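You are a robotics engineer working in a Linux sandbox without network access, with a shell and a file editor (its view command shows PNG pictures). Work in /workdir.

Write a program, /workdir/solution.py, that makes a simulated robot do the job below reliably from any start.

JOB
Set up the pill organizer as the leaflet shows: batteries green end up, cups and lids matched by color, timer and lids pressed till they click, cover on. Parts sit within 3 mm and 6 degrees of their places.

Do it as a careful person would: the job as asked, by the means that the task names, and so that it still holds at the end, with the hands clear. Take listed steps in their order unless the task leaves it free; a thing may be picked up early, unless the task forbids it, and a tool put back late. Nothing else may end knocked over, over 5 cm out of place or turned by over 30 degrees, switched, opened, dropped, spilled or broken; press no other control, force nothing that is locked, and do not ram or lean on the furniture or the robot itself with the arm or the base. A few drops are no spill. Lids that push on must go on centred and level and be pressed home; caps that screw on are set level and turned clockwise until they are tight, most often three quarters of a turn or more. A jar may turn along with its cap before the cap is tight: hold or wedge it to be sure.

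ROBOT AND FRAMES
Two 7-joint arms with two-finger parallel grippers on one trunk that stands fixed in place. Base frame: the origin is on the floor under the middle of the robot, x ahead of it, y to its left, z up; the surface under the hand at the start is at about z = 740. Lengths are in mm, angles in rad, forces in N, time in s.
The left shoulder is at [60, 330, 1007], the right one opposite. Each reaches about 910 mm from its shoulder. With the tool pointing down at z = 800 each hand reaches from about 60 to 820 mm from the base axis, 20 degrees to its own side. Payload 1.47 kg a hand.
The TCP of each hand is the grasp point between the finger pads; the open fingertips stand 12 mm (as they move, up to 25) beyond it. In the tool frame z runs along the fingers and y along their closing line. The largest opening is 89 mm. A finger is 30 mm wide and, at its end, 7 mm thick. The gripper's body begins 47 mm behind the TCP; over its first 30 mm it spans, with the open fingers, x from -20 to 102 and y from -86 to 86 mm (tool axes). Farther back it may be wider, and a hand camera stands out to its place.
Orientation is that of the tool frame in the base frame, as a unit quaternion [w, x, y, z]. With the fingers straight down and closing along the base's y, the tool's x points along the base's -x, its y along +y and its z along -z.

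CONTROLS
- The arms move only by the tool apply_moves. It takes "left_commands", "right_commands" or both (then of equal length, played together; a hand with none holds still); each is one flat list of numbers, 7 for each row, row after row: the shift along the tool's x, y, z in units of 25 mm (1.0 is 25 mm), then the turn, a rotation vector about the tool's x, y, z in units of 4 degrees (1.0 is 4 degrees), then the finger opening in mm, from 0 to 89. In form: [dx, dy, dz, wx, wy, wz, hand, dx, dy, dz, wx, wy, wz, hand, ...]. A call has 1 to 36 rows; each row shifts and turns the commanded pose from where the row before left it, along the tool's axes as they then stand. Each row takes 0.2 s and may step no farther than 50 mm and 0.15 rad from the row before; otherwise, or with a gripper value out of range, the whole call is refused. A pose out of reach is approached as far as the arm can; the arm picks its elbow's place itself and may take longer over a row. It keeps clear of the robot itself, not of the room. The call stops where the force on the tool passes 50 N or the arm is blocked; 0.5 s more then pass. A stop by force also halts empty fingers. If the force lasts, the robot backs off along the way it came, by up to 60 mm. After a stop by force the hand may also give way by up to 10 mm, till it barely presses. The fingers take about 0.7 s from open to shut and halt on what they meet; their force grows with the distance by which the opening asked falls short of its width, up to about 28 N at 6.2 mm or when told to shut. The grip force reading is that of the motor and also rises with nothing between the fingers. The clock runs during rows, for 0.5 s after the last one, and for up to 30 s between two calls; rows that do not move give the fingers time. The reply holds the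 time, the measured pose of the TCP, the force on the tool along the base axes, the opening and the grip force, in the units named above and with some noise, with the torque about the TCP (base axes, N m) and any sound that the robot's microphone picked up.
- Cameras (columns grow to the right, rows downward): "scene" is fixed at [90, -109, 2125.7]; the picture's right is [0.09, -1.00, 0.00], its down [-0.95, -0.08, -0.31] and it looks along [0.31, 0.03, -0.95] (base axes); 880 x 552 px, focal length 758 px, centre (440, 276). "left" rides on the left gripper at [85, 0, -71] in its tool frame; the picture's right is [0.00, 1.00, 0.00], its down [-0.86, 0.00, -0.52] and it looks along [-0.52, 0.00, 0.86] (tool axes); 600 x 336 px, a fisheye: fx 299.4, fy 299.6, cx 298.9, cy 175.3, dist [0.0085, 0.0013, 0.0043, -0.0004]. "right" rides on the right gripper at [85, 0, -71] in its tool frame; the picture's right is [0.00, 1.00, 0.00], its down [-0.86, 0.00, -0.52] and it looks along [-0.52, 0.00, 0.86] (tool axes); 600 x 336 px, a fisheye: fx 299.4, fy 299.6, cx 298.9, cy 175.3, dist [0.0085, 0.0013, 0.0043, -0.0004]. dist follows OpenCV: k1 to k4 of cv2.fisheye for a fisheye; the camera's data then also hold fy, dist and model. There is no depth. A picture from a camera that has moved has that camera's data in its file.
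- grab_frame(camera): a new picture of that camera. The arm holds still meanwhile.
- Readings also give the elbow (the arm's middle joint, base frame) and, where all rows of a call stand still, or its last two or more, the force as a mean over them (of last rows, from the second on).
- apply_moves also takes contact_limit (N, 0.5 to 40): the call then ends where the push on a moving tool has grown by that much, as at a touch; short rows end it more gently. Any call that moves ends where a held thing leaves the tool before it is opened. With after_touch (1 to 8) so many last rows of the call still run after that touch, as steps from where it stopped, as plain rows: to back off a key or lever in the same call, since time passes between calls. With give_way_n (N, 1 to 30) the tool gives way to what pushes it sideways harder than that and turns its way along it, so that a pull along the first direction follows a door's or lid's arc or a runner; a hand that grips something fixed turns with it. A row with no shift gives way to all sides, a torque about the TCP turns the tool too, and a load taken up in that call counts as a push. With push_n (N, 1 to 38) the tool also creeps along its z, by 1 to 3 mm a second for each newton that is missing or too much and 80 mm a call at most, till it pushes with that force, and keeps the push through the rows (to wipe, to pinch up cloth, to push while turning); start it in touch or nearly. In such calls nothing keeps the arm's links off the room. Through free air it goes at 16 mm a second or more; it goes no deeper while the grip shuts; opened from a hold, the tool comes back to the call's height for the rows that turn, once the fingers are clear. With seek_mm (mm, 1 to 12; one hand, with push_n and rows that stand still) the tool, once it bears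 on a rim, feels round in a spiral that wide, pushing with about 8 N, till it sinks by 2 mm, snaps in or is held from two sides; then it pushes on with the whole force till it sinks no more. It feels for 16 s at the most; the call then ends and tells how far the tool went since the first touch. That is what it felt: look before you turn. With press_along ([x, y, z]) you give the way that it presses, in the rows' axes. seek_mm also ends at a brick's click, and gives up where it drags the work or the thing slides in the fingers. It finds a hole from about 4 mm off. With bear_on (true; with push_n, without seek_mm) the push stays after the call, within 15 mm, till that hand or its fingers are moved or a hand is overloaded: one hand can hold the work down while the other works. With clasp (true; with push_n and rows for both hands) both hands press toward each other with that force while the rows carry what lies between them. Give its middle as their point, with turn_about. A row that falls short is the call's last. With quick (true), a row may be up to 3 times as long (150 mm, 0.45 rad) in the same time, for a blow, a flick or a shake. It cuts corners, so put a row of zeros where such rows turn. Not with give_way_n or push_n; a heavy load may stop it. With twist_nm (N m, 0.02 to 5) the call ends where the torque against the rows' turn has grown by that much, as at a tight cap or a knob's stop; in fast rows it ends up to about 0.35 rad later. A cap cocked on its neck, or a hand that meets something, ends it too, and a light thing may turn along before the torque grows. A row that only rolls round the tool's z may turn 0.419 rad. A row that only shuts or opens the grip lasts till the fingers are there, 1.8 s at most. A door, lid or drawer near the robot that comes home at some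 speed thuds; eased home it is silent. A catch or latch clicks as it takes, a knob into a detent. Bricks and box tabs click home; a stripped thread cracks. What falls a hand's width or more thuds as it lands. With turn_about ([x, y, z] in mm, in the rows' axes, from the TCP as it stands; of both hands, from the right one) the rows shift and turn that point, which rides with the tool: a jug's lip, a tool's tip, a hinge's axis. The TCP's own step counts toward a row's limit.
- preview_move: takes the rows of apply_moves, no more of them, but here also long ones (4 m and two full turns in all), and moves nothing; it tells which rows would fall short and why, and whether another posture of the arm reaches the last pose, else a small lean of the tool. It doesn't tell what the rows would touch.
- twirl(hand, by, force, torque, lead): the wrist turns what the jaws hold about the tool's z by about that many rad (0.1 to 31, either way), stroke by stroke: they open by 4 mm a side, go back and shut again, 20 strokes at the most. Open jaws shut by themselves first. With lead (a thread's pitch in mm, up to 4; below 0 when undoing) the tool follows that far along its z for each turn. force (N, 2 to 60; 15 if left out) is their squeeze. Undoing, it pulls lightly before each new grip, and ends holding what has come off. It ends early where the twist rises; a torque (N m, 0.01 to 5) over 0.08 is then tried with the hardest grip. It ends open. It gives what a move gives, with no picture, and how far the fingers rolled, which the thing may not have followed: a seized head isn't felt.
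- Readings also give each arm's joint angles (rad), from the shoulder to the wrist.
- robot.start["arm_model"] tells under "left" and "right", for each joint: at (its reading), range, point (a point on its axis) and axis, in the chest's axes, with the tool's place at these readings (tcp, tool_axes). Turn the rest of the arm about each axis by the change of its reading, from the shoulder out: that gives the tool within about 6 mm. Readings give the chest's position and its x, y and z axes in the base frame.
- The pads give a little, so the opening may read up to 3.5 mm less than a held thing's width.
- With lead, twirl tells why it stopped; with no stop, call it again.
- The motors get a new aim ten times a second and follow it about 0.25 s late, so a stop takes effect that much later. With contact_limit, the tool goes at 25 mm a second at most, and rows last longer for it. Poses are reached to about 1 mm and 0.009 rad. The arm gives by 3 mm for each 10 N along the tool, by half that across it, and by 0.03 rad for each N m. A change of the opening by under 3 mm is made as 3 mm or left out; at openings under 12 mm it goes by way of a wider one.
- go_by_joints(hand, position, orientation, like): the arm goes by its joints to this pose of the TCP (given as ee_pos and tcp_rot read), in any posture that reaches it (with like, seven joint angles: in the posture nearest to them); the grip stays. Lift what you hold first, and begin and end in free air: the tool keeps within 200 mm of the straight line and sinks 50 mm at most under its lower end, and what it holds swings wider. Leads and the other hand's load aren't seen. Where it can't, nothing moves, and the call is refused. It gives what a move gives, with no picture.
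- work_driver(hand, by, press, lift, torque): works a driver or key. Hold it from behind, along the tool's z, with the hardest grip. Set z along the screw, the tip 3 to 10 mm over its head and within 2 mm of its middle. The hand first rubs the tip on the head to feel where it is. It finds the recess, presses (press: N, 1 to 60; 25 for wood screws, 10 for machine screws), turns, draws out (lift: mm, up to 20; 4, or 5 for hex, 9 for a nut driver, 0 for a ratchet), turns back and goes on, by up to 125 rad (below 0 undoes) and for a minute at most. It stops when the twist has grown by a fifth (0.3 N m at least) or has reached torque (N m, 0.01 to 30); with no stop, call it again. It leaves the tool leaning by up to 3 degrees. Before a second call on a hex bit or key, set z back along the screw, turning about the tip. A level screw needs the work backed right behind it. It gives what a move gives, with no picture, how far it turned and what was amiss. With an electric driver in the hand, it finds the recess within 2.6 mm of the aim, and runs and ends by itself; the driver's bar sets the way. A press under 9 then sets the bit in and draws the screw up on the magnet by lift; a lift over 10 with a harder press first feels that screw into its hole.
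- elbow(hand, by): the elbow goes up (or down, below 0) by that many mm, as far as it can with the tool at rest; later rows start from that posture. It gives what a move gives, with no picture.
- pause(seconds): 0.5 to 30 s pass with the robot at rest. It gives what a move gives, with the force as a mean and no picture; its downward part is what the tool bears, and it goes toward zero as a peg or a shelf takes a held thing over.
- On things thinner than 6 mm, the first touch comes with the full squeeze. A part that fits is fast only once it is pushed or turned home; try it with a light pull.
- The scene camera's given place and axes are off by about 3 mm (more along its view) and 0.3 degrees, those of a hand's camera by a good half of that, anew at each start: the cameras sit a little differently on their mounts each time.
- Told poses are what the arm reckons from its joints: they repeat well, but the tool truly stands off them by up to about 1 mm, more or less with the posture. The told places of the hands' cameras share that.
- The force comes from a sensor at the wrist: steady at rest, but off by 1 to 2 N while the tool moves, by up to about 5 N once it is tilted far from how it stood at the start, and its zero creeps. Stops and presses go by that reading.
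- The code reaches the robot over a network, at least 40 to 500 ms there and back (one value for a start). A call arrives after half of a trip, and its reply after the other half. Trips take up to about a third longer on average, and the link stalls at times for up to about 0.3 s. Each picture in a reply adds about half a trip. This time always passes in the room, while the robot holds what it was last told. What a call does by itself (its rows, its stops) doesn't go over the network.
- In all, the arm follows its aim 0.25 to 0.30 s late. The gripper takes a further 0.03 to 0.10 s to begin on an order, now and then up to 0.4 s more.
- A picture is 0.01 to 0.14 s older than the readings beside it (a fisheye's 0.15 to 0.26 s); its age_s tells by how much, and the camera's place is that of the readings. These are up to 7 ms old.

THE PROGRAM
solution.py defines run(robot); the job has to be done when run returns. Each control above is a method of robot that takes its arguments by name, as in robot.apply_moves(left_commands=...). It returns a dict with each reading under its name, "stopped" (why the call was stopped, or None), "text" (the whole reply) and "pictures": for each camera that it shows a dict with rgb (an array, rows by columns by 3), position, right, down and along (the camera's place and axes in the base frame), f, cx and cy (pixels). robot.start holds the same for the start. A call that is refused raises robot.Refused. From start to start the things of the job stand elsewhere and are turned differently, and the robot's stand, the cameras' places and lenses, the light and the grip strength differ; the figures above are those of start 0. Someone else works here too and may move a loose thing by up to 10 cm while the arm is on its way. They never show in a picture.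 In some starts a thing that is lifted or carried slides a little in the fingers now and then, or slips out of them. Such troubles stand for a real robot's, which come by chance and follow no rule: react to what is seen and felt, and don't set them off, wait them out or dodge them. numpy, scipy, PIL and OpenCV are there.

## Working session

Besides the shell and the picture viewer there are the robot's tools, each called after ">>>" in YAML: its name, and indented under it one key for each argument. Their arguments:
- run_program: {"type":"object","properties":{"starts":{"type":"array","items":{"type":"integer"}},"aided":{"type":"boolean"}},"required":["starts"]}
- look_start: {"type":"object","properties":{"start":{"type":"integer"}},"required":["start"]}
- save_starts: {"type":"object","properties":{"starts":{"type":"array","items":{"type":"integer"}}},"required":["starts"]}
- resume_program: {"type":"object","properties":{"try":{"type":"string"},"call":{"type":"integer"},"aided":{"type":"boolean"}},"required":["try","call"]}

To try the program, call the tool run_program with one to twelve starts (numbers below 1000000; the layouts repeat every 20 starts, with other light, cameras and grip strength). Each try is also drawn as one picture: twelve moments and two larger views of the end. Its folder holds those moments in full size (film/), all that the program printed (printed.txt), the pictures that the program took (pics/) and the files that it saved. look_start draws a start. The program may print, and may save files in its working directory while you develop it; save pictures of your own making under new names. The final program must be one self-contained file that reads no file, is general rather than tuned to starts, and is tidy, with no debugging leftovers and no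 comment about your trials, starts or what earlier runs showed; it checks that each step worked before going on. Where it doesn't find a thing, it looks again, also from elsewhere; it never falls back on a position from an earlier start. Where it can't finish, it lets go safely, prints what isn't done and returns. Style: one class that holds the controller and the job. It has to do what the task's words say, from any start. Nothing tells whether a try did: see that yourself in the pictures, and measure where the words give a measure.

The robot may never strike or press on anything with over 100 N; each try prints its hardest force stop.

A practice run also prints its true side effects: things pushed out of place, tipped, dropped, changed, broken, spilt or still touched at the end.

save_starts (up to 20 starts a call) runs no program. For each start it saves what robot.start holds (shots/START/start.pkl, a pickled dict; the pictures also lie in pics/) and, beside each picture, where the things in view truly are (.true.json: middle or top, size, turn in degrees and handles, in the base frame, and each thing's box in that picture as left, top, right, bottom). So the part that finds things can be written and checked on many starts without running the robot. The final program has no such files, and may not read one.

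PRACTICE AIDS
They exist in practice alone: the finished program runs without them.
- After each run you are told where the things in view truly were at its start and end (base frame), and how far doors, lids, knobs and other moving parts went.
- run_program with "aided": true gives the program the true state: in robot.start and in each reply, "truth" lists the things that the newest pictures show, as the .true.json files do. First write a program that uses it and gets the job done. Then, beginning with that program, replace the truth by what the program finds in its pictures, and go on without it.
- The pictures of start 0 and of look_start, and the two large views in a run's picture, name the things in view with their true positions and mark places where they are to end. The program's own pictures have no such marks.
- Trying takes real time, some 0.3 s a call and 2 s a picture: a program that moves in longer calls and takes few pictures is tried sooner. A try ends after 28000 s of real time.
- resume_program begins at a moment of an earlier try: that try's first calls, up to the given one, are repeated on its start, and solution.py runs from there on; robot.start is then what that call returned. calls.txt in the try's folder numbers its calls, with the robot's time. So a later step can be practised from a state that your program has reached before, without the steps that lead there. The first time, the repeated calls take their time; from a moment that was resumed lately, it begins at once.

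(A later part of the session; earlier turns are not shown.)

```bash
cd /workdir; cat src/e_job.py
```

```text
# ---------------------------------------------------------------------------------- the job

STEPS = ([("battery", 0), ("battery", 1), ("timer", 0)] + [("cup", day) for day in range(len(DAYS))]
         + [("lid", day) for day in range(len(DAYS))] + [("cover", 0)])
OVERVIEWS = {"left": ((400, 230, 1000, 0, 0.1), (500, 30, 1000, 0, 0.5), (540, 300, 1000, 0, 0.5),
                      (630, 170, 1000, 0, 0.7)),
             "right": ((400, -330, 1000, 0, 0.1), (500, -200, 1000, 0, 0.5), (540, -430, 1000, 0, 0.5),
                       (630, -310, 1000, 0, 0.7))}
HOMES = {"left": np.array([420.0, 230, 1000, 0, 0]), "right": np.array([420.0, -330, 1000, 0, 0])}
PARKS = {"left": np.array([360.0, 500, 980, 0.4, 0]), "right": np.array([340.0, -420, 980, 0, 0])}
SHUT, NARROW = 0.0, 3.0
ATTEMPTS = 12
SEATED_WITHIN = 3.3


def other_than(hand):
    return HANDS[hand == "left"]


def name_of(kind, index):
    return f"{DAYS[index][0]} {kind}" if kind in BY_DAY else kind


def is_in_seat(views, part, base, step):
    """Whether the views show a part about as well in a step's seat as in the pose that it was found in."""
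    if part.R[2, 2] < 0.9 or np.linalg.norm(part.p - part_in_seat(base, step).p) > 6:
        return False
    base = fit(views, base, (2, 2, 1, 0, 0, 0.02), [part], (5, 3))
    seat = part_in_seat(base, step)
    there = fit(views, seat, (0.5, 0.5, 0.5), [base], (3, 2.5))
    return there.score > part.score - 0.15 and np.linalg.norm(there.p - seat.p) < 2.5


class OrganizerJob:
    """Drives the two arms and assembles the organizer. A step that goes wrong raises RuntimeError."""

    def __init__(self, robot):
        self.robot, self.state = robot, robot.start
        self.aims, self.openings, self.mounts, self.corrections, self.shoulders = {}, {}, {}, {}, {}
        self.poses = dict(HOMES)
        for hand in HANDS:
            chest = np.array(self.state["chest axes"], float)
            self.shoulders[hand] = self.state["chest position"] + self.state["arm_model"][hand]["point"][0] @ chest
            self.openings[hand], self.corrections[hand] = NARROW, np.zeros(6)
            self.sync(hand)
            (place, axes), picture = self.aims[hand], self.state["pictures"][hand]
            self.mounts[hand] = SimpleNamespace(p=(picture["position"] - place) @ axes, R=axes.T @ camera_axes(picture))
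        self.held, self.clicked = dict.fromkeys(HANDS), False
        self.base, self.seated, self.loose = None, [], []
        self.barriers, self.clutter = [], np.zeros((0, 5))
        self.random = np.random.default_rng(0)

    # ------------------------------------------------------------------ controller

    def read(self, hand, name):
        return self.state[f"{hand}_{name}"]

    def bearing(self, hand, places):
        offset = places[..., :2] - self.shoulders[hand][:2]
        return np.arctan2(offset[..., 1], offset[..., 0])

    def sync(self, hand):
        """Takes the measured pose as the one that the next rows start from."""
        w, x, y, z = self.read(hand, "tcp_rot")
        place, axes = np.array(self.read(hand, "ee_pos"), float), Rotation.from_quat([x, y, z, w]).as_matrix()
        yaw = np.unwrap([self.poses[hand][3], np.arctan2(axes[0, 1], -axes[1, 1])])[1]
        self.aims[hand] = place, axes
        self.poses[hand] = np.array([*place, yaw, np.arctan2(axes[2, 0], -axes[2, 2])])

    def send(self, hand, steps, **options):
        """Plays rows (shift in mm, turn in rad) and tells whether they were stopped."""
        rows = [[*step[:3] / 25, *step[3:] / np.radians(4), self.openings[hand]] for step in np.array(steps, float)]
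        self.state = self.robot.apply_moves(**{f"{hand}_commands": np.ravel(rows).tolist()}, **options)
        self.clicked |= any("heard" in line and ("snap" in line or "click" in line)
                            for line in self.state["text"].splitlines())
        if not self.state["stopped"]:
            return False
        self.sync(hand)
        if self.held[hand] is not None and "left the tool" in self.state["stopped"]:
            self.lose_load(hand)
        return True

    def lose_load(self, hand):
        """Keeps the hands off the place where a part has fallen, till it is found."""
        kind, self.held[hand] = KINDS[self.held[hand].kind], None
        top = min(self.poses[hand][2] - 12, TABLE + 75 + kind.height)
        self.clutter = np.vstack([self.clutter, [*self.poses[hand][:2], 120 + kind.radius, 0, top]])
        raise RuntimeError("it slipped out of the fingers")

    def follow(self, hand, poses, **options):
        """Moves through poses and tells whether something stopped the hand."""
        for chunk in np.array_split(poses, -(-len(poses) // 36)):
            steps = []
            for pose in chunk:
                (place, axes), next_axes = self.aims[hand], axes_of(pose)
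                steps.append([*(pose[:3] - place) @ axes, *Rotation.from_matrix(axes.T @ next_axes).as_rotvec()])
                self.aims[hand], self.poses[hand] = (pose[:3], next_axes), pose
            if self.send(hand, steps, **options):
                return True
        return False

    def move(self, hand, *goals, step=30.0):
        """Moves through free air and lets the hand come to rest at the last of these poses."""
        for _ in range(2):
            batches = [[]]
            for start, end in zip([self.poses[hand], *goals], goals):
                leg = list(between(start, end, step))
                batches += [batches.pop() + leg] if len(batches[-1]) + len(leg) <= 34 or not batches[-1] else [leg]
            batches[-1] += [goals[-1]] * 2
            if any(self.follow(hand, batch) for batch in batches):
                raise RuntimeError(f"the {hand} hand was stopped: {self.state['stopped']}")
            self.sync(hand)
            if np.linalg.norm((self.poses[hand] - goals[-1]) * [1, 1, 1, 80, 80]) < 4:
                return
            goals = goals[-1:]
        raise RuntimeError(f"the {hand} hand fell short of its aim")

    def lower(self, hand, goal, step, force=4.0, beyond=0.0):
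        """Goes straight down to a pose, or so far beyond it, till it touches; tells how far above the pose it ended."""
        height = self.poses[hand][2] - goal[2]
        heights = np.linspace(height, -beyond, max(int(np.ceil((height + beyond) / step)), 1) + 1)[1:]
        self.follow(hand, [shifted(goal, UP * z) for z in heights], contact_limit=force)
        return self.read(hand, "ee_pos")[2] - goal[2]

    def wiggle_down(self, hand):
        self.send(hand, np.zeros((2, 6)), push_n=10, seek_mm=2, press_along=(-UP @ self.aims[hand][1]).tolist())
        self.sync(hand)

    def set_fingers(self, hand, opening):
        self.openings[hand] = min(opening, 89.0)
        self.send(hand, np.zeros((1, 6)))

    def look(self, hand):
        picture = self.robot.grab_frame(camera=hand)["pictures"][hand]
        return make_view(picture, self.read(hand, "ee_pos"), self.read(hand, "gripper_width"), self.mounts[hand],
                         self.corrections[hand])

    def straighten_arm(self, hand):
        """From its home pose, puts the arm in the posture with its elbow up."""
        home = HOMES[hand]
        x, y, z, w = Rotation.from_matrix(axes_of(home)).as_quat().tolist()
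        turn = float(np.sign(self.robot.start["arm_model"][hand]["axis"][0][2]) * self.bearing(hand, home))
        self.state = self.robot.go_by_joints(hand=hand, position=home[:3].tolist(), orientation=[w, x, y, z],
                                             like=[turn, -0.2, 0.0, 2.1, 0.0, 1.2, turn])
        self.poses[hand] = home
        self.sync(hand)

    def raise_elbow(self, hand):
        """Swings the elbow back to the top, from where the shoulder does not wind up."""
        _, pitch, roll = self.read(hand, "joint angles")[:3]
        if abs(np.sin(pitch) * np.sin(roll)) > 0.15:
            self.state = self.robot.elbow(hand=hand, by=200)
            self.sync(hand)

    # ------------------------------------------------------------------ planning

    def strain(self, hand, poses):
        """How awkward poses are for an arm: infinite where they are out of its reach or near the parked hand."""
        fingers = axes_of(poses)[..., 2]
        wrist = poses[..., :3] - 247 * fingers - self.shoulders[hand]
        along = (wrist * fingers).sum(-1)
        stretch = np.hypot(along, np.linalg.norm(wrist - along[..., None] * fingers, axis=-1) - 76)
        twist = np.abs(poses[..., 3] - self.bearing(hand, poses))
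        cost = ((np.maximum(stretch - 600, 0) / 15) ** 2 + (np.maximum(220 - wrist[..., 0], 0) / 60) ** 2
                + (twist / 1.7) ** 4 + 0.2 * twist)
        room = np.min([np.linalg.norm((poses[..., :3] - back * fingers - PARKS[other_than(hand)][:3])[..., :2], axis=-1)
                       for back in (0, 250)], 0)
        return np.where((stretch > 640) | (twist > 2.55) | (room < 200), np.inf, cost)

    def columns(self, *without):
        """The things on the table, but for some loose parts and seated steps."""
        base = make_base(self.base.p, self.base.R, [step for step in self.seated if step not in without])
        loose = [part for part in self.loose if not any(part is other for other in without)]
        return np.vstack([self.clutter] + [columns_of(body) for body in [base, *loose]])

    def outer_points(self, hand):
        points = hand_points(max(self.openings[hand], self.read(hand, "gripper_width")))
        return points if self.held[hand] is None else np.vstack([points, load_points(self.held[hand])])

    def travel(self, hand, goal):
        """Goes up, across and down to a pose, by the lowest and straightest way that is clear.

        A load is kept low and, as far as it can be, off the base, so that a fall does little harm.
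        """
        start, points, columns = self.poses[hand], self.outer_points(hand), self.columns()
        routes = [[]] + [[shifted((start + goal) / 2, [-pull, 0, 0])] for pull in (70, 140)]
        lowest, caution = CRUISE, 0.0
        if self.held[hand] is not None:
            routes.append(round_about(start, goal, self.base.p, PLATE_RADIUS + 35))
            lowest = TABLE + 36 - (load_points(self.held[hand]) @ axes_of(goal)[2]).min()
            caution = 0.02 * (self.held[hand].kind != "cover")
        best = (np.inf, None)
        for lift, route in itertools.product((0, 10, 20, 30, 45, 60, 80, 120), routes):
            level = max(min(start[2], CRUISE), min(goal[2], CRUISE), lowest) + lift
            corners = [shifted(pose, UP * max(level - pose[2], 0)) for pose in (start, *route, goal)]
            path = np.vstack([corners[0]] + [between(a, b, 8) for a, b in zip(corners, corners[1:])])
            lengths = np.linalg.norm(np.diff(path[:, :2], axis=0), axis=1)
            over_base = np.linalg.norm((path[1:, :3] - self.base.p)[:, :2], axis=1) < PLATE_RADIUS + 15
            cost = lift / 60 + lengths.sum() / 120 + caution * lengths[over_base].sum()
            if cost < best[0] and np.isfinite(self.strain(hand, path[len(path) // 5:])).all():
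                cost += crowding(clearance(path, points, columns, self.barriers).min(), 12)
                best = min(best, (cost, corners), key=lambda option: option[0])
        if best[1] is None:
            raise RuntimeError(f"the {hand} hand has no clear way")
        self.move(hand, *best[1], goal)

    def stance(self, hand, held, middle, tilt, opening, columns):
        """The cost and the pose of the best way for a hand to hold a part at a place with this tilt."""
        poses = holding_at(held, middle, self.bearing(hand, middle) + YAWS, tilt)
        cost = np.maximum(self.strain(hand, poses), self.strain(hand, shifted(poses, UP * (CRUISE - poses[0, 2]))))
        within = np.isfinite(cost)
        if within.any():
            cost[within] += crowding(clearance(poses[within], hand_points(opening), columns, self.barriers))
        return cost.min(), poses[cost.argmin()]

    def free_fall(self, step):
        """How far a part slides into its seat by itself: the first battery is in the fingers' way for the second."""
        return 15.0 if step[0] == "battery" and self.seated else 0.0

    def seat_of(self, step, base):
        return base.p + base.R @ seat_offset(*step) + UP * self.free_fall(step)

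    def seat_stance(self, hand, held, step, tilt):
        beneath = [("battery", 0), ("battery", 1)] if step[0] == "timer" else [("cup", step[1])] * (step[0] == "lid")
        return self.stance(hand, held, self.seat_of(step, self.base), tilt, held.width + 7, self.columns(*beneath))

    def plan_grasp(self, part, step):
        """The hand and the pose to take an upright part with, such that it can also set it in its place."""
        best, columns = (np.inf, None, None), self.columns(part)
        for tilt, hand in itertools.product(sorted(TILTS, key=abs), HANDS):
            held, cost = grip_on(part, tilt), (tilt / 0.35) ** 2 + 0.3 * ((hand == "left") != (part.p[1] > self.base.p[1]))
            if cost < best[0]:
                at_pick, pose = self.stance(hand, held, part.p, tilt, held.width + 16, columns)
                cost += at_pick
            if cost < best[0]:
                cost += self.seat_stance(hand, held, step, tilt)[0]
            if cost < best[0]:
                best = (cost, hand, pose)
        return best[1:]

    def plan_rescue(self, part):
        """The hand, pose, opening and grip to take a part that lies anyhow, so that it can be stood up; or nothing."""
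        columns, barriers, options = self.columns(part), list(self.barriers), []
        if part.kind == "cover":
            barriers.append([(part.R[:, 2], part.p + 23 * part.R[:, 2])])
        for yaw in np.arctan2(part.R[1, 2], part.R[0, 2]) + np.radians(np.arange(0, 360, 10)):
            whim = self.random.uniform(0, 1.5)
            options += [(cost + whim + ways_down(held)[0].min(), pose, opening, held)
                        for cost, pose, opening, held in any_grips_on(part, yaw)]
        best = (np.inf,)
        for (cost, pose, opening, held), hand in itertools.product(sorted(options, key=lambda option: option[0]), HANDS):
            pose = np.array([*pose[:3], np.unwrap([self.bearing(hand, pose), pose[3]])[1], pose[4]])
            cost += max(self.strain(hand, pose), self.strain(hand, shifted(pose, UP * 100)))
            if cost < best[0]:
                points = np.vstack([hand_points(opening), *finger_boxes(held.width)[:2]])
                cost += 2 * crowding(clearance(pose[None], points, columns, barriers)[0], 5)
            if cost < best[0]:
                best = (cost, hand, pose, opening, held)
        return best[1:]

    def plan_put_down(self, hand):
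        """The pose in which to let go of the held part, on a free spot of the table and as upright as can be."""
        held, columns = self.held[hand], self.columns()
        costs, heights = ways_down(held)
        tilt, height = ALL_TILTS[costs.argmin()], heights[costs.argmin()]
< truncated lines 267-367 >
...kind and step not in [*self.seated, but]]
            self.loose += match_days(views, alike, needed) if kind in BY_DAY else alike[:len(needed)]
        self.clutter = find_clutter(views, [base, *self.loose])

    def look_round(self, place):
        """Close pictures of a place from four sides."""
        hand = min(HANDS, key=lambda hand: np.linalg.norm(place - self.shoulders[hand]))
        self.call_on(hand)
        self.openings[hand] = NARROW
        yaws = self.bearing(hand, place) + YAWS[::2, None] + self.random.uniform(-0.15, 0.15)
        poses = np.vstack([holding_at(SimpleNamespace(p=np.array([x, 0, z])), place, yaws, TILTS[::2]).reshape(-1, 5)
                           for x, z in ((20, 110), (0, 160))])
        poses[:, 2] = np.maximum(poses[:, 2], CRUISE - 30)
        cost = self.strain(hand, poses) + crowding(clearance(poses, hand_points(NARROW), self.columns(), self.barriers), 20)
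        cost[len(poses) // 2:] += 3
        sights = unit(poses[:, :3] + axes_of(poses) @ self.mounts[hand].p - place)
        chosen = [np.argmax(40 * sights[:, 2] - cost)]
        while len(chosen) < 4:
            chosen.append(np.argmax(15 * np.linalg.norm(sights[:, None] - sights[chosen], axis=2).min(1) - cost))
        views = []
        for pose in sorted(poses[chosen], key=lambda pose: pose[3]):
            self.travel(hand, pose)
            views.append(self.look(hand))
        return views

    def hunt(self, model, views):
        """Finds a part wherever and however it lies, first from afar and then in close views, which it gives too."""
        others, known = self.loose, [self.base, *self.loose]
        for rough in find_strays(views, model, known, self.barriers, self.random)[:2]:
            self.loose, place = [rough, *others], rough.p + rough.R @ mark_of(rough)[1] * (rough.kind == "cover")
            close = self.look_round(place)
            for part in find_strays(close, model, known, self.barriers, self.random, place):
                if merit(part) > 0.45:
                    part = settled(part)
                    self.loose, self.clutter = [part, *others], find_clutter(views, [part, *known])
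                    return part, close
        raise RuntimeError("it is not to be seen")

    # ------------------------------------------------------------------ picking and placing

    def pick(self, hand, part, pose):
        """Takes an upright part off the table, looking again from just above it and from round it."""
        held, freedom = grip_on(part, pose[4]), (5, 5, 0, 0, 0, 0.2 * (part.kind == "timer"))
        self.call_on(hand)
        self.openings[hand] = held.width + 16
        self.travel(hand, shifted(pose, UP * HOVER))
        views = [self.look(hand)]
        seen = fit(views, part, freedom, [self.base], (12, 6, 3))
        if seen.score < 0.4 or apart(seen, part) > 7:
            raise RuntimeError("it is not where it was")
        pose = holding_at(held, seen.p, *pose[3:])
        self.move(hand, shifted(pose, UP * (HOVER - 10)))
        if self.lower(hand, pose, 4.5) > 2.5:
            raise RuntimeError("the fingers met something on their way down")
        views.append(self.look(hand))
        closer = fit(views[1:], seen, freedom, [self.base], (12, 6, 3))
        if closer.score > 0.5 and apart(closer, seen) > 4:
            raise RuntimeError("it is not between the fingers")
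        seen, tool = fit(views, seen, (2, 2, 0.5, *freedom[3:]), [self.base], (5, 3, 2.5)), views[1].tool
        self.grasp(hand, part, changed(held, p=(seen.p - tool.p) @ tool.R * [1, 0, 1], R=tool.R.T @ seen.R))
        self.move(hand, shifted(pose, UP * 15), step=6)
        self.gauge(hand, self.look(hand), (1, 1, 0))

    def grasp(self, hand, part, held):
        opening = self.openings[hand]
        self.set_fingers(hand, SHUT)
        if abs(self.read(hand, "gripper_width") + 1 - held.width) > 4.5:
            self.set_fingers(hand, opening)
            raise RuntimeError("the fingers did not close on it")
        self.held[hand], self.loose = held, [other for other in self.loose if other is not part]

    def gauge(self, hand, view, freedom=(0.25, 0.5, 1.2)):
        """Measures how the part lies in the fingers, where it may have slid up or down, and gives it as it stands."""
        held, tool, frame = self.held[hand], view.tool, axes_of(self.poses[hand] * [1, 1, 1, 1, 0])
        if self.read(hand, "gripper_width") < held.width - 6:
            self.lose_load(hand)
        options = []
        for slide in (0, -4, 4, -8, 8, -12, 12):
            part = changed(held, p=tool.p + tool.R @ held.p + UP * slide, R=tool.R @ held.R)
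            part = fit([view], part, (*freedom, 0, 0, 0.1 * (part.kind == "timer")), [self.base], (6, 3, 2.5), frame)
            options.append((part.score - (0.12 + abs(slide) / 200 if slide else 0), part))
            if part.score > 0.7 and not slide:
                break
        part = max(options, key=lambda option: option[0])[1]
        self.held[hand] = changed(part, p=(part.p - tool.p) @ tool.R, R=tool.R.T @ part.R)
        return part

    def sight(self, hand, step):
        """Holds the part beside its seat, measures both, and gives the pose that seats it."""
        held, tilt = self.held[hand], self.poses[hand][4]
        cost, pose = self.seat_stance(hand, held, step, tilt)
        if not np.isfinite(cost):
            raise RuntimeError("the hand cannot get at its place")
        back = forward_of(pose) * (0 if held.kind == "cover" else -35)
        heights = np.array([shifted(pose, back + UP * z) for z in np.arange(KINDS[held.kind].entry + 14, 150, 4)])
        gaps = clearance(heights, self.outer_points(hand), self.columns(), self.barriers)
        self.travel(hand, heights[np.argmax(gaps >= min(gaps.max(), 14))])
        view = self.look(hand)
        base = fit([view], self.base, (3, 3, 1.5, 0, 0, 0.03), [self.gauge(hand, view)], (8, 4, 2.5, 2.5))
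        if base.score < 0.5:
            raise RuntimeError("the base is not where it was")
        self.base = changed(base, p=np.array([*base.p[:2], self.base.p[2]]))
        return holding_at(self.held[hand], self.seat_of(step, base), pose[3], tilt)

    def seat(self, hand, goal, beyond):
        """Lowers the held part to a pose, and tries round it if it meets a rim; tells whether it got there."""
        gap = self.lower(hand, goal, 2.0, beyond=beyond)
        if abs(gap) > SEATED_WITHIN:
            before = self.held[hand].p
            self.gauge(hand, self.look(hand))
            slide = axes_of(goal)[2] @ (before - self.held[hand].p)
            if abs(slide) > 2:
                goal, gap = shifted(goal, UP * slide), gap - slide
        if gap > SEATED_WITHIN and self.held[hand].kind == "timer":
            self.wiggle_down(hand)
            return self.poses[hand][2] - goal[2] < 5.5
        for attempt in range(6):
            if gap > SEATED_WITHIN:
                aim = shifted(goal, turned(UP * 2.4 * attempt) @ forward_of(goal) * -(0.9 + 0.15 * attempt))
                self.move(hand, shifted(aim, UP * (gap + 4)))
                gap = self.lower(hand, aim, 1.5, beyond=min(beyond, 5))
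        return gap <= SEATED_WITHIN

    def press(self, hand, force):
        """Presses straight down with a force, unless there has been a click already."""
        if not self.clicked:
            self.lower(hand, self.poses[hand], 1.5, force, beyond=0.7 * force + 5)

    def place(self, hand, step):
        """Sets the held part in its seat, presses it home if it clicks, and lets go."""
        fall = self.free_fall(step)
        for _ in range(3):
            goal = self.sight(hand, step)
            self.travel(hand, shifted(goal, UP * (KINDS[step[0]].entry + 6 - fall)))
            if self.seat(hand, goal, 0 if fall else 12):
                break
        else:
            raise RuntimeError("it does not go into its place")
        for force in (20, 30) if step[0] in CLICKING else ():
            self.press(hand, force)
        self.let_go(hand, 8)
        self.inspect(hand, step)
        if step[0] in CLICKING and not self.clicked:
            raise RuntimeError("it did not click")
        self.note_done(step)

    def let_go(self, hand, room):
        self.held[hand] = None
        self.set_fingers(hand, self.read(hand, "gripper_width") + room)
        self.move(hand, shifted(self.poses[hand], UP * HOVER))

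    def inspect(self, hand, step):
        """Checks in a picture that a part is in its place. From straight above, the timer is white on white."""
        view = self.look(hand)
        base = fit([view], make_base(self.base.p, self.base.R, [*self.seated, step]), (2, 2, 1.5, 0, 0, 0.02),
                   reaches=(6, 3))
        part = part_in_seat(base, step)
        seen = fit([view], part, (2, 2, 0), [make_base(base.p, base.R, self.seated)], (6, 3))
        if (seen.score < 0.35 or apart(seen, part) > 2.4) and (part.kind != "timer" or seen.count > 10):
            raise RuntimeError("it does not sit right")

    def note_done(self, step):
        self.seated.append(step)
        self.base, self.clicked = make_base(self.base.p, self.base.R, self.seated), False

    def fit_part(self, step):
        part = next((part for part in self.loose if suits(part, step)), None)
        if part is None:
            raise RuntimeError("it is not to be seen")
        hand, pose = self.plan_grasp(part, step) if stands(part) else (None, None)
        if hand is not None:
            self.pick(hand, part, pose)
            return self.place(hand, step)
        for nearby in sorted(self.loose, key=lambda other: apart(other, part)):
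            plan = apart(nearby, part) < 90 and self.plan_rescue(nearby)
            if plan:
                self.rescue(nearby, *plan)
                raise RuntimeError(f"the {name_of(nearby.kind, nearby.day)} had to be put on a free spot first")
        raise RuntimeError("no hand can get at it")

    # ------------------------------------------------------------------ when something has gone wrong

    def rescue(self, part, hand, pose, opening, held):
        """Takes a part as it lies and puts it down on a free spot, upright if one grip allows that."""
        self.call_on(hand)
        self.openings[hand] = opening
        self.travel(hand, shifted(pose, UP * (HOVER + 10)))
        if self.lower(hand, pose, 3.0) > 4:
            raise RuntimeError("the fingers met something on their way down")
        self.grasp(hand, part, held)
        self.move(hand, shifted(self.poses[hand], UP * 25), step=6)
        self.put_down(hand)

    def put_down(self, hand):
        pose = self.plan_put_down(hand)
        self.travel(hand, shifted(pose, UP * 20))
        self.lower(hand, pose, 2.0, beyond=10)
        self.let_go(hand, 14)

    def press_in_seat(self, part):
        """Presses a part home with the shut fingertips, keeping off the timer's dot."""
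        top, options = part.p + part.R @ [-2.5 * (part.kind == "timer"), 0, part.pieces[0, 5]], []
        yaws = np.arctan2(part.R[1, 0], part.R[0, 0]) + np.arange(0.5, 2, 1 if part.kind == "timer" else 0.1) * np.pi
        columns = self.columns(part)
        for hand, yaw, tilt in itertools.product(HANDS, yaws, TILTS[4::2]):
            pose = holding_at(SimpleNamespace(p=tips_at(SHUT, tilt)), top, np.unwrap([self.bearing(hand, top), yaw])[1], tilt)
            gap = clearance(pose[None], hand_points(SHUT), columns, self.barriers)[0]
            options.append((self.strain(hand, pose) + crowding(gap) + (tilt / 0.2) ** 2, hand, pose))
        _, hand, pose = min(options, key=lambda option: option[0])
        self.call_on(hand)
        self.openings[hand] = SHUT
        self.travel(hand, shifted(pose, UP * 15))
        self.lower(hand, pose, 2.0, beyond=8)
        self.press(hand, 32)
        self.move(hand, shifted(self.poses[hand], UP * HOVER))

    def clear_hands(self):
        """Puts down what a hand still holds and raises both hands."""
        for hand in HANDS:
            self.sync(hand)
            if self.held[hand] is not None:
                self.put_down(hand)
            self.move(hand, shifted(self.poses[hand], UP * max(CRUISE - self.poses[hand][2], 0)))

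    def recover(self, step, attempt):
        """Looks over the table again and finds the step's part, which may have fallen, even into its seat.

        A cup or lid always gets a close look, since from afar it seems the same either way up.
        Other parts that do not show this time are taken to be where they were.
        """
        self.clear_hands()
        views, model = self.survey(attempt), make_part(*step, np.zeros(3))
        before = [part for part in self.loose if not suits(part, step)]
        self.take_stock(views, step if step[0] in BY_DAY else None)
        self.loose += [old for old in before if not any(suits(part, (old.kind, old.day)) for part in self.loose)]
        seats = [other for other in STEPS if other not in self.seated and suits(model, other)]
        if sum(suits(part, step) for part in self.loose) == len(seats):
            return
        part, close = self.hunt(model, views)
        for seat in seats:
            if is_in_seat(close, part, self.base, seat):
                if part.kind in CLICKING and not self.clicked:
                    self.press_in_seat(part)
                if part.kind not in CLICKING or self.clicked:
                    self.loose = self.loose[1:]
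                    self.note_done(seat)

    # ------------------------------------------------------------------ the whole job

    def assemble(self):
        """Does the steps in their order; gives up at one that goes wrong again and again."""
        for step in STEPS:
            for attempt in range(ATTEMPTS):
                try:
                    if attempt:
                        self.recover(step, attempt - 1)
                    if step not in self.seated:
                        self.fit_part(step)
                    break
                except (RuntimeError, self.robot.Refused) as trouble:
                    print(f"{name_of(*step)}: {trouble}")
            else:
                return

    def run(self):
        try:
            self.prepare()
            self.assemble()
            self.clear_hands()
            for hand in HANDS:
                self.park(hand)
        except (RuntimeError, self.robot.Refused) as trouble:
            print(f"Stopped: {trouble}")
        for hand in HANDS:
            if self.held[hand] is not None:
                self.held[hand] = None
                self.lower(hand, self.poses[hand], 4.5, beyond=self.poses[hand][2] - TABLE)
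                self.set_fingers(hand, self.read(hand, "gripper_width") + 14)
                self.follow(hand, between(self.poses[hand], shifted(self.poses[hand], UP * HOVER)))
        undone = [name_of(*step) for step in STEPS if step not in self.seated]
        print(f"Not done: {', '.join(undone)}" if undone else "The organizer is set up.")


def run(robot):
    OrganizerJob(robot).run()
```

```bash
cd /workdir; sed -n 262,372p src/e_job.py
```

```text
    def plan_put_down(self, hand):
        """The pose in which to let go of the held part, on a free spot of the table and as upright as can be."""
        held, columns = self.held[hand], self.columns()
        costs, heights = ways_down(held)
        tilt, height = ALL_TILTS[costs.argmin()], heights[costs.argmin()]
        spots = level_grid(np.arange(360, 720, 15.0), np.arange(-500, 500, 15.0), TABLE).reshape(-1, 3)
        room = np.min([beside_columns(spots, columns).min(1)] + [outside(faces, spots) for faces in self.barriers], 0)
        room -= KINDS[held.kind].radius
        costs = (np.maximum(55 - room, 0) / 15) ** 2 + np.linalg.norm(spots - self.poses[hand][:3], axis=1) / 150
        costs += self.random.uniform(0, 0.5, len(costs))
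        best = (np.inf, None)
        for number in np.argsort(costs):
            if costs[number] < best[0] and room[number] > 4:
                middle = spots[number] + UP * (height + axes_of(np.array([0, 0, 0, 0, tilt]))[2] @ held.p)
                cost, pose = self.stance(hand, held, middle, tilt, held.width + 14, columns)
                best = min(best, (cost + costs[number], pose), key=lambda option: option[0])
        if best[1] is None:
            raise RuntimeError("there is no room to put it down")
        return best[1]

    # ------------------------------------------------------------------ looking round

    def park(self, hand):
        if np.linalg.norm(self.poses[hand][:3] - PARKS[hand][:3]) > 10:
            self.travel(hand, PARKS[hand])
            self.raise_elbow(hand)

    def call_on(self, hand):
        """Sends the other hand out of the way, and straightens this arm if its elbow or wrist has wandered."""
        self.park(other_than(hand))
        joints = self.read(hand, "joint angles")
        if abs(joints[2]) > 0.9 or abs(joints[4]) > 1.7:
            self.travel(hand, HOMES[hand])
            self.straighten_arm(hand)
        self.raise_elbow(hand)

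    def overview(self, hand, attempt):
        """Pictures of a hand's side of the table; each attempt takes them from other places."""
        aside = min(attempt, 1) * np.array([45 * np.cos(2.4 * attempt) - 25, 25 * np.sin(2.4 * attempt), 0])
        aside[1] += 0 if self.base is None else np.clip(self.base.p[1] + 65, -70, 70)
        self.openings[hand] = NARROW
        views = []
        for pose in OVERVIEWS[hand]:
            self.move(hand, shifted(np.array(pose, float), aside))
            views.append(self.look(hand))
        self.move(hand, PARKS[hand])
        self.raise_elbow(hand)
        return views

    def calibrate(self, hand):
        """Finds how the camera truly sits on the hand from pictures of the base at three yaws."""
        bearing = self.bearing(hand, self.base.p)
        distance = min(np.linalg.norm((self.base.p - self.shoulders[hand])[:2]) - 20, 640)
        place = self.shoulders[hand][:2] + distance * np.array([np.cos(bearing), np.sin(bearing)])
        views = []
        for yaw, tilt, z in ((-1.6, 0, CRUISE), (0, 0.5, CRUISE + 60), (1.6, 0, CRUISE)):
            self.travel(hand, np.array([*place, z, bearing + yaw, tilt]))
            views.append(self.look(hand))
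        base = fit(views, self.base, (5, 5, 0, 0, 0, 0.05, 2, 2, 2, 0.008, 0.008, 0.008), reaches=(10, 6, 3, 2.5))
        self.park(hand)
        if base.score > 0.6:
            self.corrections[hand] = base.correction
        return views

    def prepare(self):
        """Sorts the arms, finds the base, the leaflet and the wall, calibrates, and finds the parts."""
        for hand in HANDS:
            self.move(hand, np.array([*HOMES[hand][:3], *self.poses[hand][3:]]))
            self.straighten_arm(hand)
        for attempt in range(ATTEMPTS):
            views = {hand: self.overview(hand, attempt) for hand in HANDS[::-1]}
            both = views["left"] + views["right"]
            base = find_base(both, self.seated)
            if base.score > 0.4:
                break
        else:
            raise RuntimeError("the base is not to be seen")
        self.base, self.barriers = base, [find_leaflet(both, base), find_wall(both, base)]
        self.clutter = np.array([[*base.p[:2], 900.0, 0.0, TABLE + KINDS["cover"].height]])
        for hand in HANDS[::-1]:
            views[hand] += self.calibrate(hand)
        views = [remounted(view, self.corrections[hand]) for hand in HANDS for view in views[hand]]
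        self.take_stock(views)
        for attempt in (1, 2):
            if len(self.loose) < len(STEPS):
                views += self.survey(attempt)
                self.take_stock(views)

    def survey(self, attempt):
        views = []
        for hand in HANDS:
            self.call_on(hand)
            self.travel(hand, HOMES[hand])
            views += self.overview(hand, attempt)
        return views

    def take_stock(self, views, but=None):
        """Notes where the base, the parts that are still needed, but for one step's, and other things stand."""
        base = find_base(views, self.seated)
        if base.score < 0.4:
            raise RuntimeError("the base is not to be seen")
        parts = find_parts(views, self.barriers, base)
        self.base, self.loose = base, []
        for kind in KINDS:
            alike = [part for part in parts if part.kind == kind]
            needed = [step[1] for step in STEPS if step[0] == kind and step not in [*self.seated, but]]
            self.loose += match_days(views, alike, needed) if kind in BY_DAY else alike[:len(needed)]
        self.clutter = find_clutter(views, [base, *self.loose])

    def look_round(self, place):
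        """Close pictures of a place from four sides."""
```

```bash
cd /workdir; cat src/a_head.py src/c_stray.py
```

```text
"""Sets up the pill organizer: batteries, timer, cups, lids and cover, in the leaflet's order.

Everything is found in the hand cameras' pictures by fitting the outlines of the parts, which
are all stacks of round pieces. Lengths are in mm, angles in rad and hues in degrees.
"""
import colorsys
import functools
import itertools
from types import SimpleNamespace

import cv2
import numpy as np
from scipy.optimize import linear_sum_assignment
from scipy.spatial.transform import Rotation

HANDS = ("left", "right")
UP = np.array([0.0, 0.0, 1.0])
TABLE = 740.0

# The days' colours, clockwise round the base: name, hue, half the range of hues, saturation, value.
DAYS = (("red", 2, 13, 0.9, 0.65), ("orange", 23, 15, 0.9, 0.8), ("yellow", 50, 19, 0.85, 0.8),
        ("green", 114, 24, 0.85, 0.5), ("blue", 229, 20, 0.85, 0.6), ("purple", 272, 25, 0.8, 0.55),
        ("pink", 328, 26, 0.5, 0.85))
LIME = ("lime", 82, 20, 0.7, 0.6)
TEAL = ("teal", 146, 28, 0.65, 0.45)
DOT = ("dot", 138, 38, 0.65, 0.45)
WHITE, GREY, METAL, BLACK = ((level,) * 3 for level in (0.9, 0.7, 0.5, 0.12))

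# Each kind of part: its radius and height, the radius where it is gripped, how far below its top the
# fingers reach, the height of its underside over the base's plate once it is in place, how far above
# that it meets the rim that it has to pass, and the lean from which it surely falls back upright.
KINDS = {
    "battery": SimpleNamespace(radius=7.0, height=50.5, grip=7.0, bite=12.0, seat=0.0, entry=30.0, lean=0.1),
    "timer": SimpleNamespace(radius=24.4, height=35.0, grip=24.2, bite=16.0, seat=22.0, entry=29.0, lean=0.6),
    "cup": SimpleNamespace(radius=19.0, height=30.0, grip=19.0, bite=14.0, seat=0.0, entry=7.0, lean=0.6),
    "lid": SimpleNamespace(radius=20.0, height=14.0, grip=20.0, bite=8.0, seat=24.0, entry=7.0, lean=1.15),
    "cover": SimpleNamespace(radius=93.5, height=88.0, grip=13.7, bite=14.0, seat=0.0, entry=58.0, lean=0.3),
}
BY_DAY, CLICKING = ("cup", "lid"), ("timer", "lid")
PLATE_RADIUS, PLATE_HEIGHT, RING_CIRCLE, TUBE_OFFSET, DOT_OFFSET = 107.5, 14.0, 66.0, 10.0, 12.5
LEAFLET_WIDTH, LEAFLET_HEIGHT, LEAFLET_LEAN = 420.0, 300.0, np.radians(29)


# ---------------------------------------------------------------------------------- shapes

def turned(vector):
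    return Rotation.from_rotvec(vector).as_matrix()


def unit(vectors):
    return vectors / (np.linalg.norm(vectors, axis=-1, keepdims=True) + 1e-12)


def changed(record, **fields):
    return SimpleNamespace(**{**vars(record), **fields})


def paint(colour):
    return colorsys.hsv_to_rgb(colour[1] / 360, colour[3], colour[4])


def piece(outer, low, high, rgb, inner=0.0, x=0.0, y=0.0):
    """A solid or hollow cylinder along the z axis of the body that it belongs to."""
    return [x, y, outer, inner, low, high, *rgb]


def make_part(kind, day, middle, axes=np.eye(3)):
    """A part, with its origin in its middle. Cups and lids have a day, and so a colour."""
    if kind == "battery":
        pieces = [piece(6.9, -25.2, 10, BLACK), piece(7.1, 10, 23.6, paint(LIME)), piece(7, 23.6, 23.8, METAL)]
    elif kind == "timer":
        pieces = [piece(24.4, -16.8, 15.9, WHITE), piece(5, 15.9, 16.2, paint(DOT), x=DOT_OFFSET)]
    elif kind == "cup":
        pieces = [piece(18.8, -14.2, 15, paint(DAYS[day]))]
    elif kind == "lid":
        pieces = [piece(19.75, -2.1, 5.8, paint(DAYS[day])), piece(15.5, -7, -2.1, paint(DAYS[day]))]
    else:
        pieces = [piece(14.2, 23, 41.9, paint(TEAL))]
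    return SimpleNamespace(kind=kind, day=day, pieces=np.array(pieces), p=np.array(middle, float), R=axes)


def suits(part, step):
    return part.kind == step[0] and (part.kind not in BY_DAY or part.day == step[1])


def stands(part):
    return part.R[2, 2] > 0.98 and abs(part.p[2] - TABLE - KINDS[part.kind].height / 2) < 3


def settled(part):
    """The part, with its height and lean made exact if it rests on the table with either of its ends."""
    middle = TABLE + KINDS[part.kind].height / 2
    if not stands(part) and (part.R[2, 2] > -0.98 or not -6 < part.p[2] - middle < 3):
        return part
    way = np.sign(part.R[2, 2])
    return changed(part, p=np.array([*part.p[:2], middle]),
                   R=turned(UP * np.arctan2(part.R[1, 0], part.R[0, 0])) * [1, way, way])


def seat_offset(kind, index):
    """Where a part's middle belongs, in the frame of the base: x points to the first day."""
    z = KINDS[kind].seat + KINDS[kind].height / 2
    if kind in BY_DAY:
        angle = -2 * np.pi * index / len(DAYS)
        return np.array([RING_CIRCLE * np.cos(angle), RING_CIRCLE * np.sin(angle), z])
    return np.array([0.0, TUBE_OFFSET * (1 - 2 * index) if kind == "battery" else 0.0, z])


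def part_in_seat(base, step):
    """The part of a step (kind, index) where it belongs, less the timer's dot, which may be anywhere."""
    part = make_part(*step, base.p + base.R @ seat_offset(*step), base.R)
    return changed(part, pieces=part.pieces[:1 if part.kind == "timer" else None])


def make_base(p, axes, seated):
    """The base, with its origin on its plate, and the parts of the steps that are done."""
    pieces = [piece(PLATE_RADIUS, -PLATE_HEIGHT, 0, WHITE), piece(24.3, 0, 22, BLACK), piece(21, 22, 30, BLACK)]
    for day, colour in enumerate(DAYS):
        x, y, _ = seat_offset("cup", day)
        pieces.append(piece(22.4, 0, 7, paint(colour), 19.55, x, y))
    for step in seated:
        part = part_in_seat(SimpleNamespace(p=np.zeros(3), R=np.eye(3)), step)
        pieces.extend(part.pieces + np.r_[part.p[:2], 0, 0, part.p[2], part.p[2], 0, 0, 0])
    return SimpleNamespace(kind="base", pieces=np.array(pieces), p=p, R=axes)


def fingertip(opening):
    """How far the fingertips stand beyond the TCP."""
    return np.sqrt(55.0 ** 2 - (opening / 2 - 9) ** 2) - 30.04


def box_surface(xs, ys, zs, spacing):
    grids = [np.linspace(a, b, int(np.ceil(abs(b - a) / spacing)) + 1) for a, b in (xs, ys, zs)]
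    points = np.stack(np.meshgrid(*grids, indexing="ij"), -1)
    inside = np.zeros(points.shape[:3], bool)
    inside[1:-1, 1:-1, 1:-1] = True
    return points[~inside]


def finger_boxes(opening, margin=0.0):
    """Points on the boxes that hold the two fingers, in the tool frame."""
    tip, half = fingertip(opening), opening / 2
    steps = ((0, 20, 7), (20, 40, 12), (40, 53, 19), (53, 68, 33))
    return [box_surface((-15 - margin, 15 + margin), (side * (half - margin), side * (half + thick + margin)),
                        (tip - far, tip - near + margin), 7)
            for near, far, thick in steps for side in (-1, 1)]


# ---------------------------------------------------------------------------------- parts that lie anyhow

CELL = 3.0


def likeness(hsv, rgb):
    """From 0 to 1, how much pixels look like surfaces of these colours, in whatever light."""
    own = cv2.cvtColor(np.float32(rgb)[None], cv2.COLOR_RGB2HSV)[0]
    hue, saturation, value = np.moveaxis(hsv, -1, 0)
    vivid, dark = np.clip(saturation * value / (value + 0.12) / 0.15 - 0.9, 0, 1), np.clip(2 - value / 0.15, 0, 1)
    tinted = vivid * np.exp(-(hue_gap(hue, own[:, 0]) / 24) ** 2) + 0.4 * dark * (1 - vivid)
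    plain = (1 - vivid) * np.where(own[:, 2] < 0.3, 0.4 + 0.6 * dark, 1 - 0.6 * dark)
    return np.where(own[:, 1] > 0.2, tinted, plain)


def gains(view, pixels, part, known):
    """For each pixel its ray, how far that goes among the known things, and how much better than they
    each piece of a part would explain it."""
    directions, hsv = rays(view, pixels), view.hsv[pixels[:, 1], pixels[:, 0]]
    table = (TABLE - view.p[2]) / np.minimum(directions[:, 2:], -1e-3)
    reach = np.hstack([depths(view.p, directions, body) for body in known] + [table])
    before = likeness(hsv, palette_of(known)[reach.argmin(1)])
    return directions, reach.min(1), likeness(hsv[:, None], part.pieces[:, 6:]) - before[:, None]


def mark_of(part):
    """The number of a part's most colourful piece, and where its middle is on the part."""
    number = np.ptp(part.pieces[:, 6:], axis=1).argmax()
    return number, np.array([*part.pieces[number, :2], part.pieces[number, 4:6].mean()])


def flipped(part):
    """A part with its first piece turned end for end."""
    return changed(part, p=part.p + part.R[:, 2] * part.pieces[0, 4:6].sum(), R=part.R * [1, -1, -1])


def fit_freely(views, part, known):
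    return fit(views, part, (4, 4, 4, 0.2, 0.2, 0.2), known, (8, 5, 3, 2.5))


def votes_in(views, images, box, barriers):
    """What the views agree to show at each point of a box. Pixels that show the leaflet or the wall don't vote."""
    for view, image in zip(views, images):
        pixels = level_grid(np.arange(image.shape[0]), np.arange(image.shape[1]), 0)[..., 1::-1]
        image *= np.all([outside(faces, at_height(view, pixels, TABLE + 10)) > 0 for faces in barriers], 0)
    layers = []
    for layer in np.moveaxis(box, 2, 0):
        share, seen = mean_over_views(views, images, layer)
        layers.append(np.float32(share * seen / (seen + 2) * (seen > 1)))
    return np.stack(layers, 2)


def find_spots(views, part, known, box, barriers, count):
    """The places where the views best agree on a part's colour that nothing known accounts for."""
    images = []
    for view in views:
        image, pixels = np.zeros(view.usable.shape, np.float32), np.argwhere(colourful(view, 0.15))[:, ::-1]
        if len(pixels):
            image[pixels[:, 1], pixels[:, 0]] = np.maximum(gains(view, pixels, part, known)[2][:, mark_of(part)[0]], 0)
        images.append(cv2.GaussianBlur(image, (0, 0), 1.0))
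    votes = votes_in(views, images, box, barriers)
    points, votes, spots = box[votes > 0.1], votes[votes > 0.1], []
    while len(spots) < count and votes.any():
        distance = np.linalg.norm(points - points[votes.argmax()], axis=1)
        spots.append(np.average(points, 0, votes ** 4 * (distance < 30)))
        votes = votes * (distance > 60)
    return spots


def pose_by_colour(views, part, spot, known, random):
    """The pose of a part whose colour shows at a spot: first by its colours' areas, then by its outline."""
    tables = []
    for view in views:
        size = 62 * view.f[0] / np.linalg.norm(spot - view.p)
        offsets = np.linspace(-size, size, 50 if len(views) > 4 else 70)
        pixels = np.round(project(view, spot) + level_grid(offsets, offsets, 0)[..., :2].reshape(-1, 2)).astype(int)
        pixels = pixels[is_usable(view, pixels)]
        if len(pixels):
            tables.append((np.tile(view.p, (len(pixels), 1)), *gains(view, pixels, part, known)))
    origins, directions, limits, gain = (np.concatenate(column) for column in zip(*tables))
    mark = mark_of(part)[1]

    def posed(place, axes):
        body = changed(part, p=place - axes @ mark, R=axes, place=place)
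        reach = depths(origins, directions, body)
        hit = np.flatnonzero(reach.min(1) < limits)
        body.gain = gain[hit, reach[hit].argmin(1)].sum()
        return body

    def improved(body, looseness=0.3):
        for spread in np.geomspace(1, 0.12, 60):
            other = posed(body.place + random.normal(0, 4 * spread, 3), turned(random.normal(0, looseness * spread, 3)) @ body.R)
            body = other if other.gain > body.gain else body
        return body

    def best(bodies, count):
        return sorted(bodies, key=lambda body: -body.gain)[:count]

    turns = Rotation.from_quat(random.normal(size=(200, 4))).as_matrix()
    bodies = best(map(improved, best([posed(spot + random.normal(0, 3, 3), axes) for axes in turns], 12)), 5)
    bodies.append(improved(posed(spot, np.eye(3)), 0))
    most = max(abs(body.gain) for body in bodies) + 1e-9
    bodies = [fit_freely(views, body, known) for body in bodies + [flipped(body) for body in bodies if part.kind == "lid"]]
    return max(bodies, key=lambda body: merit(body) + posed(body.p + body.R @ mark, body.R).gain / most
               - (part.kind == "cover" and abs(body.R[2, 2]) < 0.75))


def poses_by_rims(views, part, known, box, barriers, count):
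    """Poses in which both rims of a pale part lie on edges between colourless things."""
    images = []
    for view in views:
        slope = np.hypot(*np.gradient(cv2.GaussianBlur(view.tones[..., 0], (0, 0), 0.8)))
        ridges = np.clip((slope - cv2.GaussianBlur(slope, (0, 0), 3)) / 0.006, -0.3, 1)
        images.append(cv2.GaussianBlur(ridges * cv2.erode(np.float32(~colourful(view)), np.ones((5, 5))), (0, 0), 1.0))
    votes, (_, _, radius, _, low, high) = votes_in(views, images, box, barriers), part.pieces[0, :6]
    rims = np.array([(radius * np.cos(a), radius * np.sin(a), z) for a in np.arange(20) * np.pi / 10 for z in (low, high)])
    turns = [turned(UP * yaw) @ turned([0, lean, 0]) for lean in np.linspace(0, np.pi / 2, 7)
             for yaw in np.linspace(0, 2 * np.pi, int(1 + 24 * np.sin(lean)), endpoint=False)]
    votes, middles = np.pad(votes, [(10, 10), (10, 10), (5, 0)]), box[:, :, 5:-10]
    (rows, columns, layers), best, which = middles.shape[:3], 0, 0
    for number, axes in enumerate(turns):
        total = sum(votes[i:i + rows, j:j + columns, k:k + layers]
                    for i, j, k in np.round(rims @ axes.T / CELL).astype(int) + 10)
        best, which = np.maximum(best, total), np.where(total > best, np.uint8(number), np.uint8(which))
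    poses = []
    for _ in range(count):
        peak = np.unravel_index(best.argmax(), best.shape)
        poses.append(changed(part, p=middles[peak].astype(float), R=turns[which[peak]], pieces=part.pieces[:1]))
        best[tuple(slice(max(index - 4, 0), index + 5) for index in peak)] = 0
    return [fit_freely(views, pose, known) for pose in poses]


def shows_top(views, part, known):
    """Above 0 if the end of a part that is taken for its top looks like it, or the other end does not.

    A cup's top is open, a lid's bears a word and the timer's a dot, while their other ends are plain.
    """
    if part.kind in ("battery", "cover"):
        return 1.0 if part.kind == "battery" else part.R[2, 2]
    radius, beyond, tone = {"cup": (16.5, 0, [1, 0, 0]), "lid": (10.5, 2.5, [1, 0, 0]),
                            "timer": (20.0, 0, [0, 1.5, 0])}[part.kind]
    turns = np.arange(300)
    disc = radius * np.sqrt(turns / 300)[:, None] * np.stack([np.cos(2.4 * turns), np.sin(2.4 * turns), 0 * turns], 1)
    verdict = 0.0
    for view, (side, z) in itertools.product(views, zip((-1, 1), part.pieces[0, 4:6])):
        pixels = project(view, part.p + (disc + (z + side * beyond) * UP) @ part.R.T)
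        facing = side * part.R[:, 2] @ unit(view.p - part.p)
        pixels = pixels[is_usable(view, pixels) & (first_hit(view.p, rays(view, pixels), [part, *known]) < len(part.pieces))]
        if facing > 0.25 and len(pixels) > 100:
            shades = sample(cv2.GaussianBlur(view.tones, (0, 0), 0.7), pixels[None])[0]
            ramp = np.column_stack([np.ones(len(pixels)), pixels])
            detail = (shades - ramp @ np.linalg.lstsq(ramp, shades, rcond=None)[0]) @ tone
            contrast = np.ptp(np.percentile(detail, (3, 97))) / (shades[:, 0].mean() + 0.08)
            verdict += side * facing * len(pixels) / 300 * np.clip(contrast - 0.22, -0.2, 0.2)
    return verdict


def find_strays(views, part, known, barriers, random, near=None):
    """The poses in which the views may show a part, anywhere on the table or near a place; the best first."""
    middle, half = ((575, -75), (375, 725)) if near is None else (near, (54, 54))
    xs, ys = (np.arange(middle[k] - half[k], middle[k] + half[k], CELL) for k in (0, 1))
    heights = TABLE + np.arange(0, 150 if part.kind == "cover" else 115, CELL)
    box = np.stack([level_grid(xs, ys, z).astype(np.float32) for z in heights], 2)
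    if part.kind == "timer":
        poses = poses_by_rims(views, part, known, box, barriers, 20 if near is None else 8)
    else:
        poses = [pose_by_colour(views, part, spot, known, random)
                 for spot in find_spots(views, part, known, box[:, :, 1::2], barriers, 3 if near is None else 1)]
    found = []
    for pose in poses:
        if shows_top(views, pose, known) < 0:
            pose = fit_freely(views, flipped(pose), known)
        if part.kind in BY_DAY and hue_misfits(hue_of(views, pose)[0]).argmin() != part.day:
            continue
        if all(outside(faces, pose.p) > 5 for faces in barriers):
            found.append(with_dot(views, pose) if part.kind == "timer" else pose)
    return sorted(found, key=merit, reverse=True)


def with_dot(views, timer):
    """The timer, turned round its axis till its dot is where the views show one."""
    whole = make_part("timer", 0, timer.p)
    turns = np.array([timer.R @ turned(UP * roll) for roll in np.arange(36) * np.pi / 18])
    share, _ = mean_over_views(views, [coloured(view, DOT) for view in views], (timer.p + turns @ mark_of(whole)[1])[None])
    return changed(timer, pieces=whole.pieces, R=turns[(share[0] + np.roll(share[0], 1) + np.roll(share[0], -1)).argmax()])
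```

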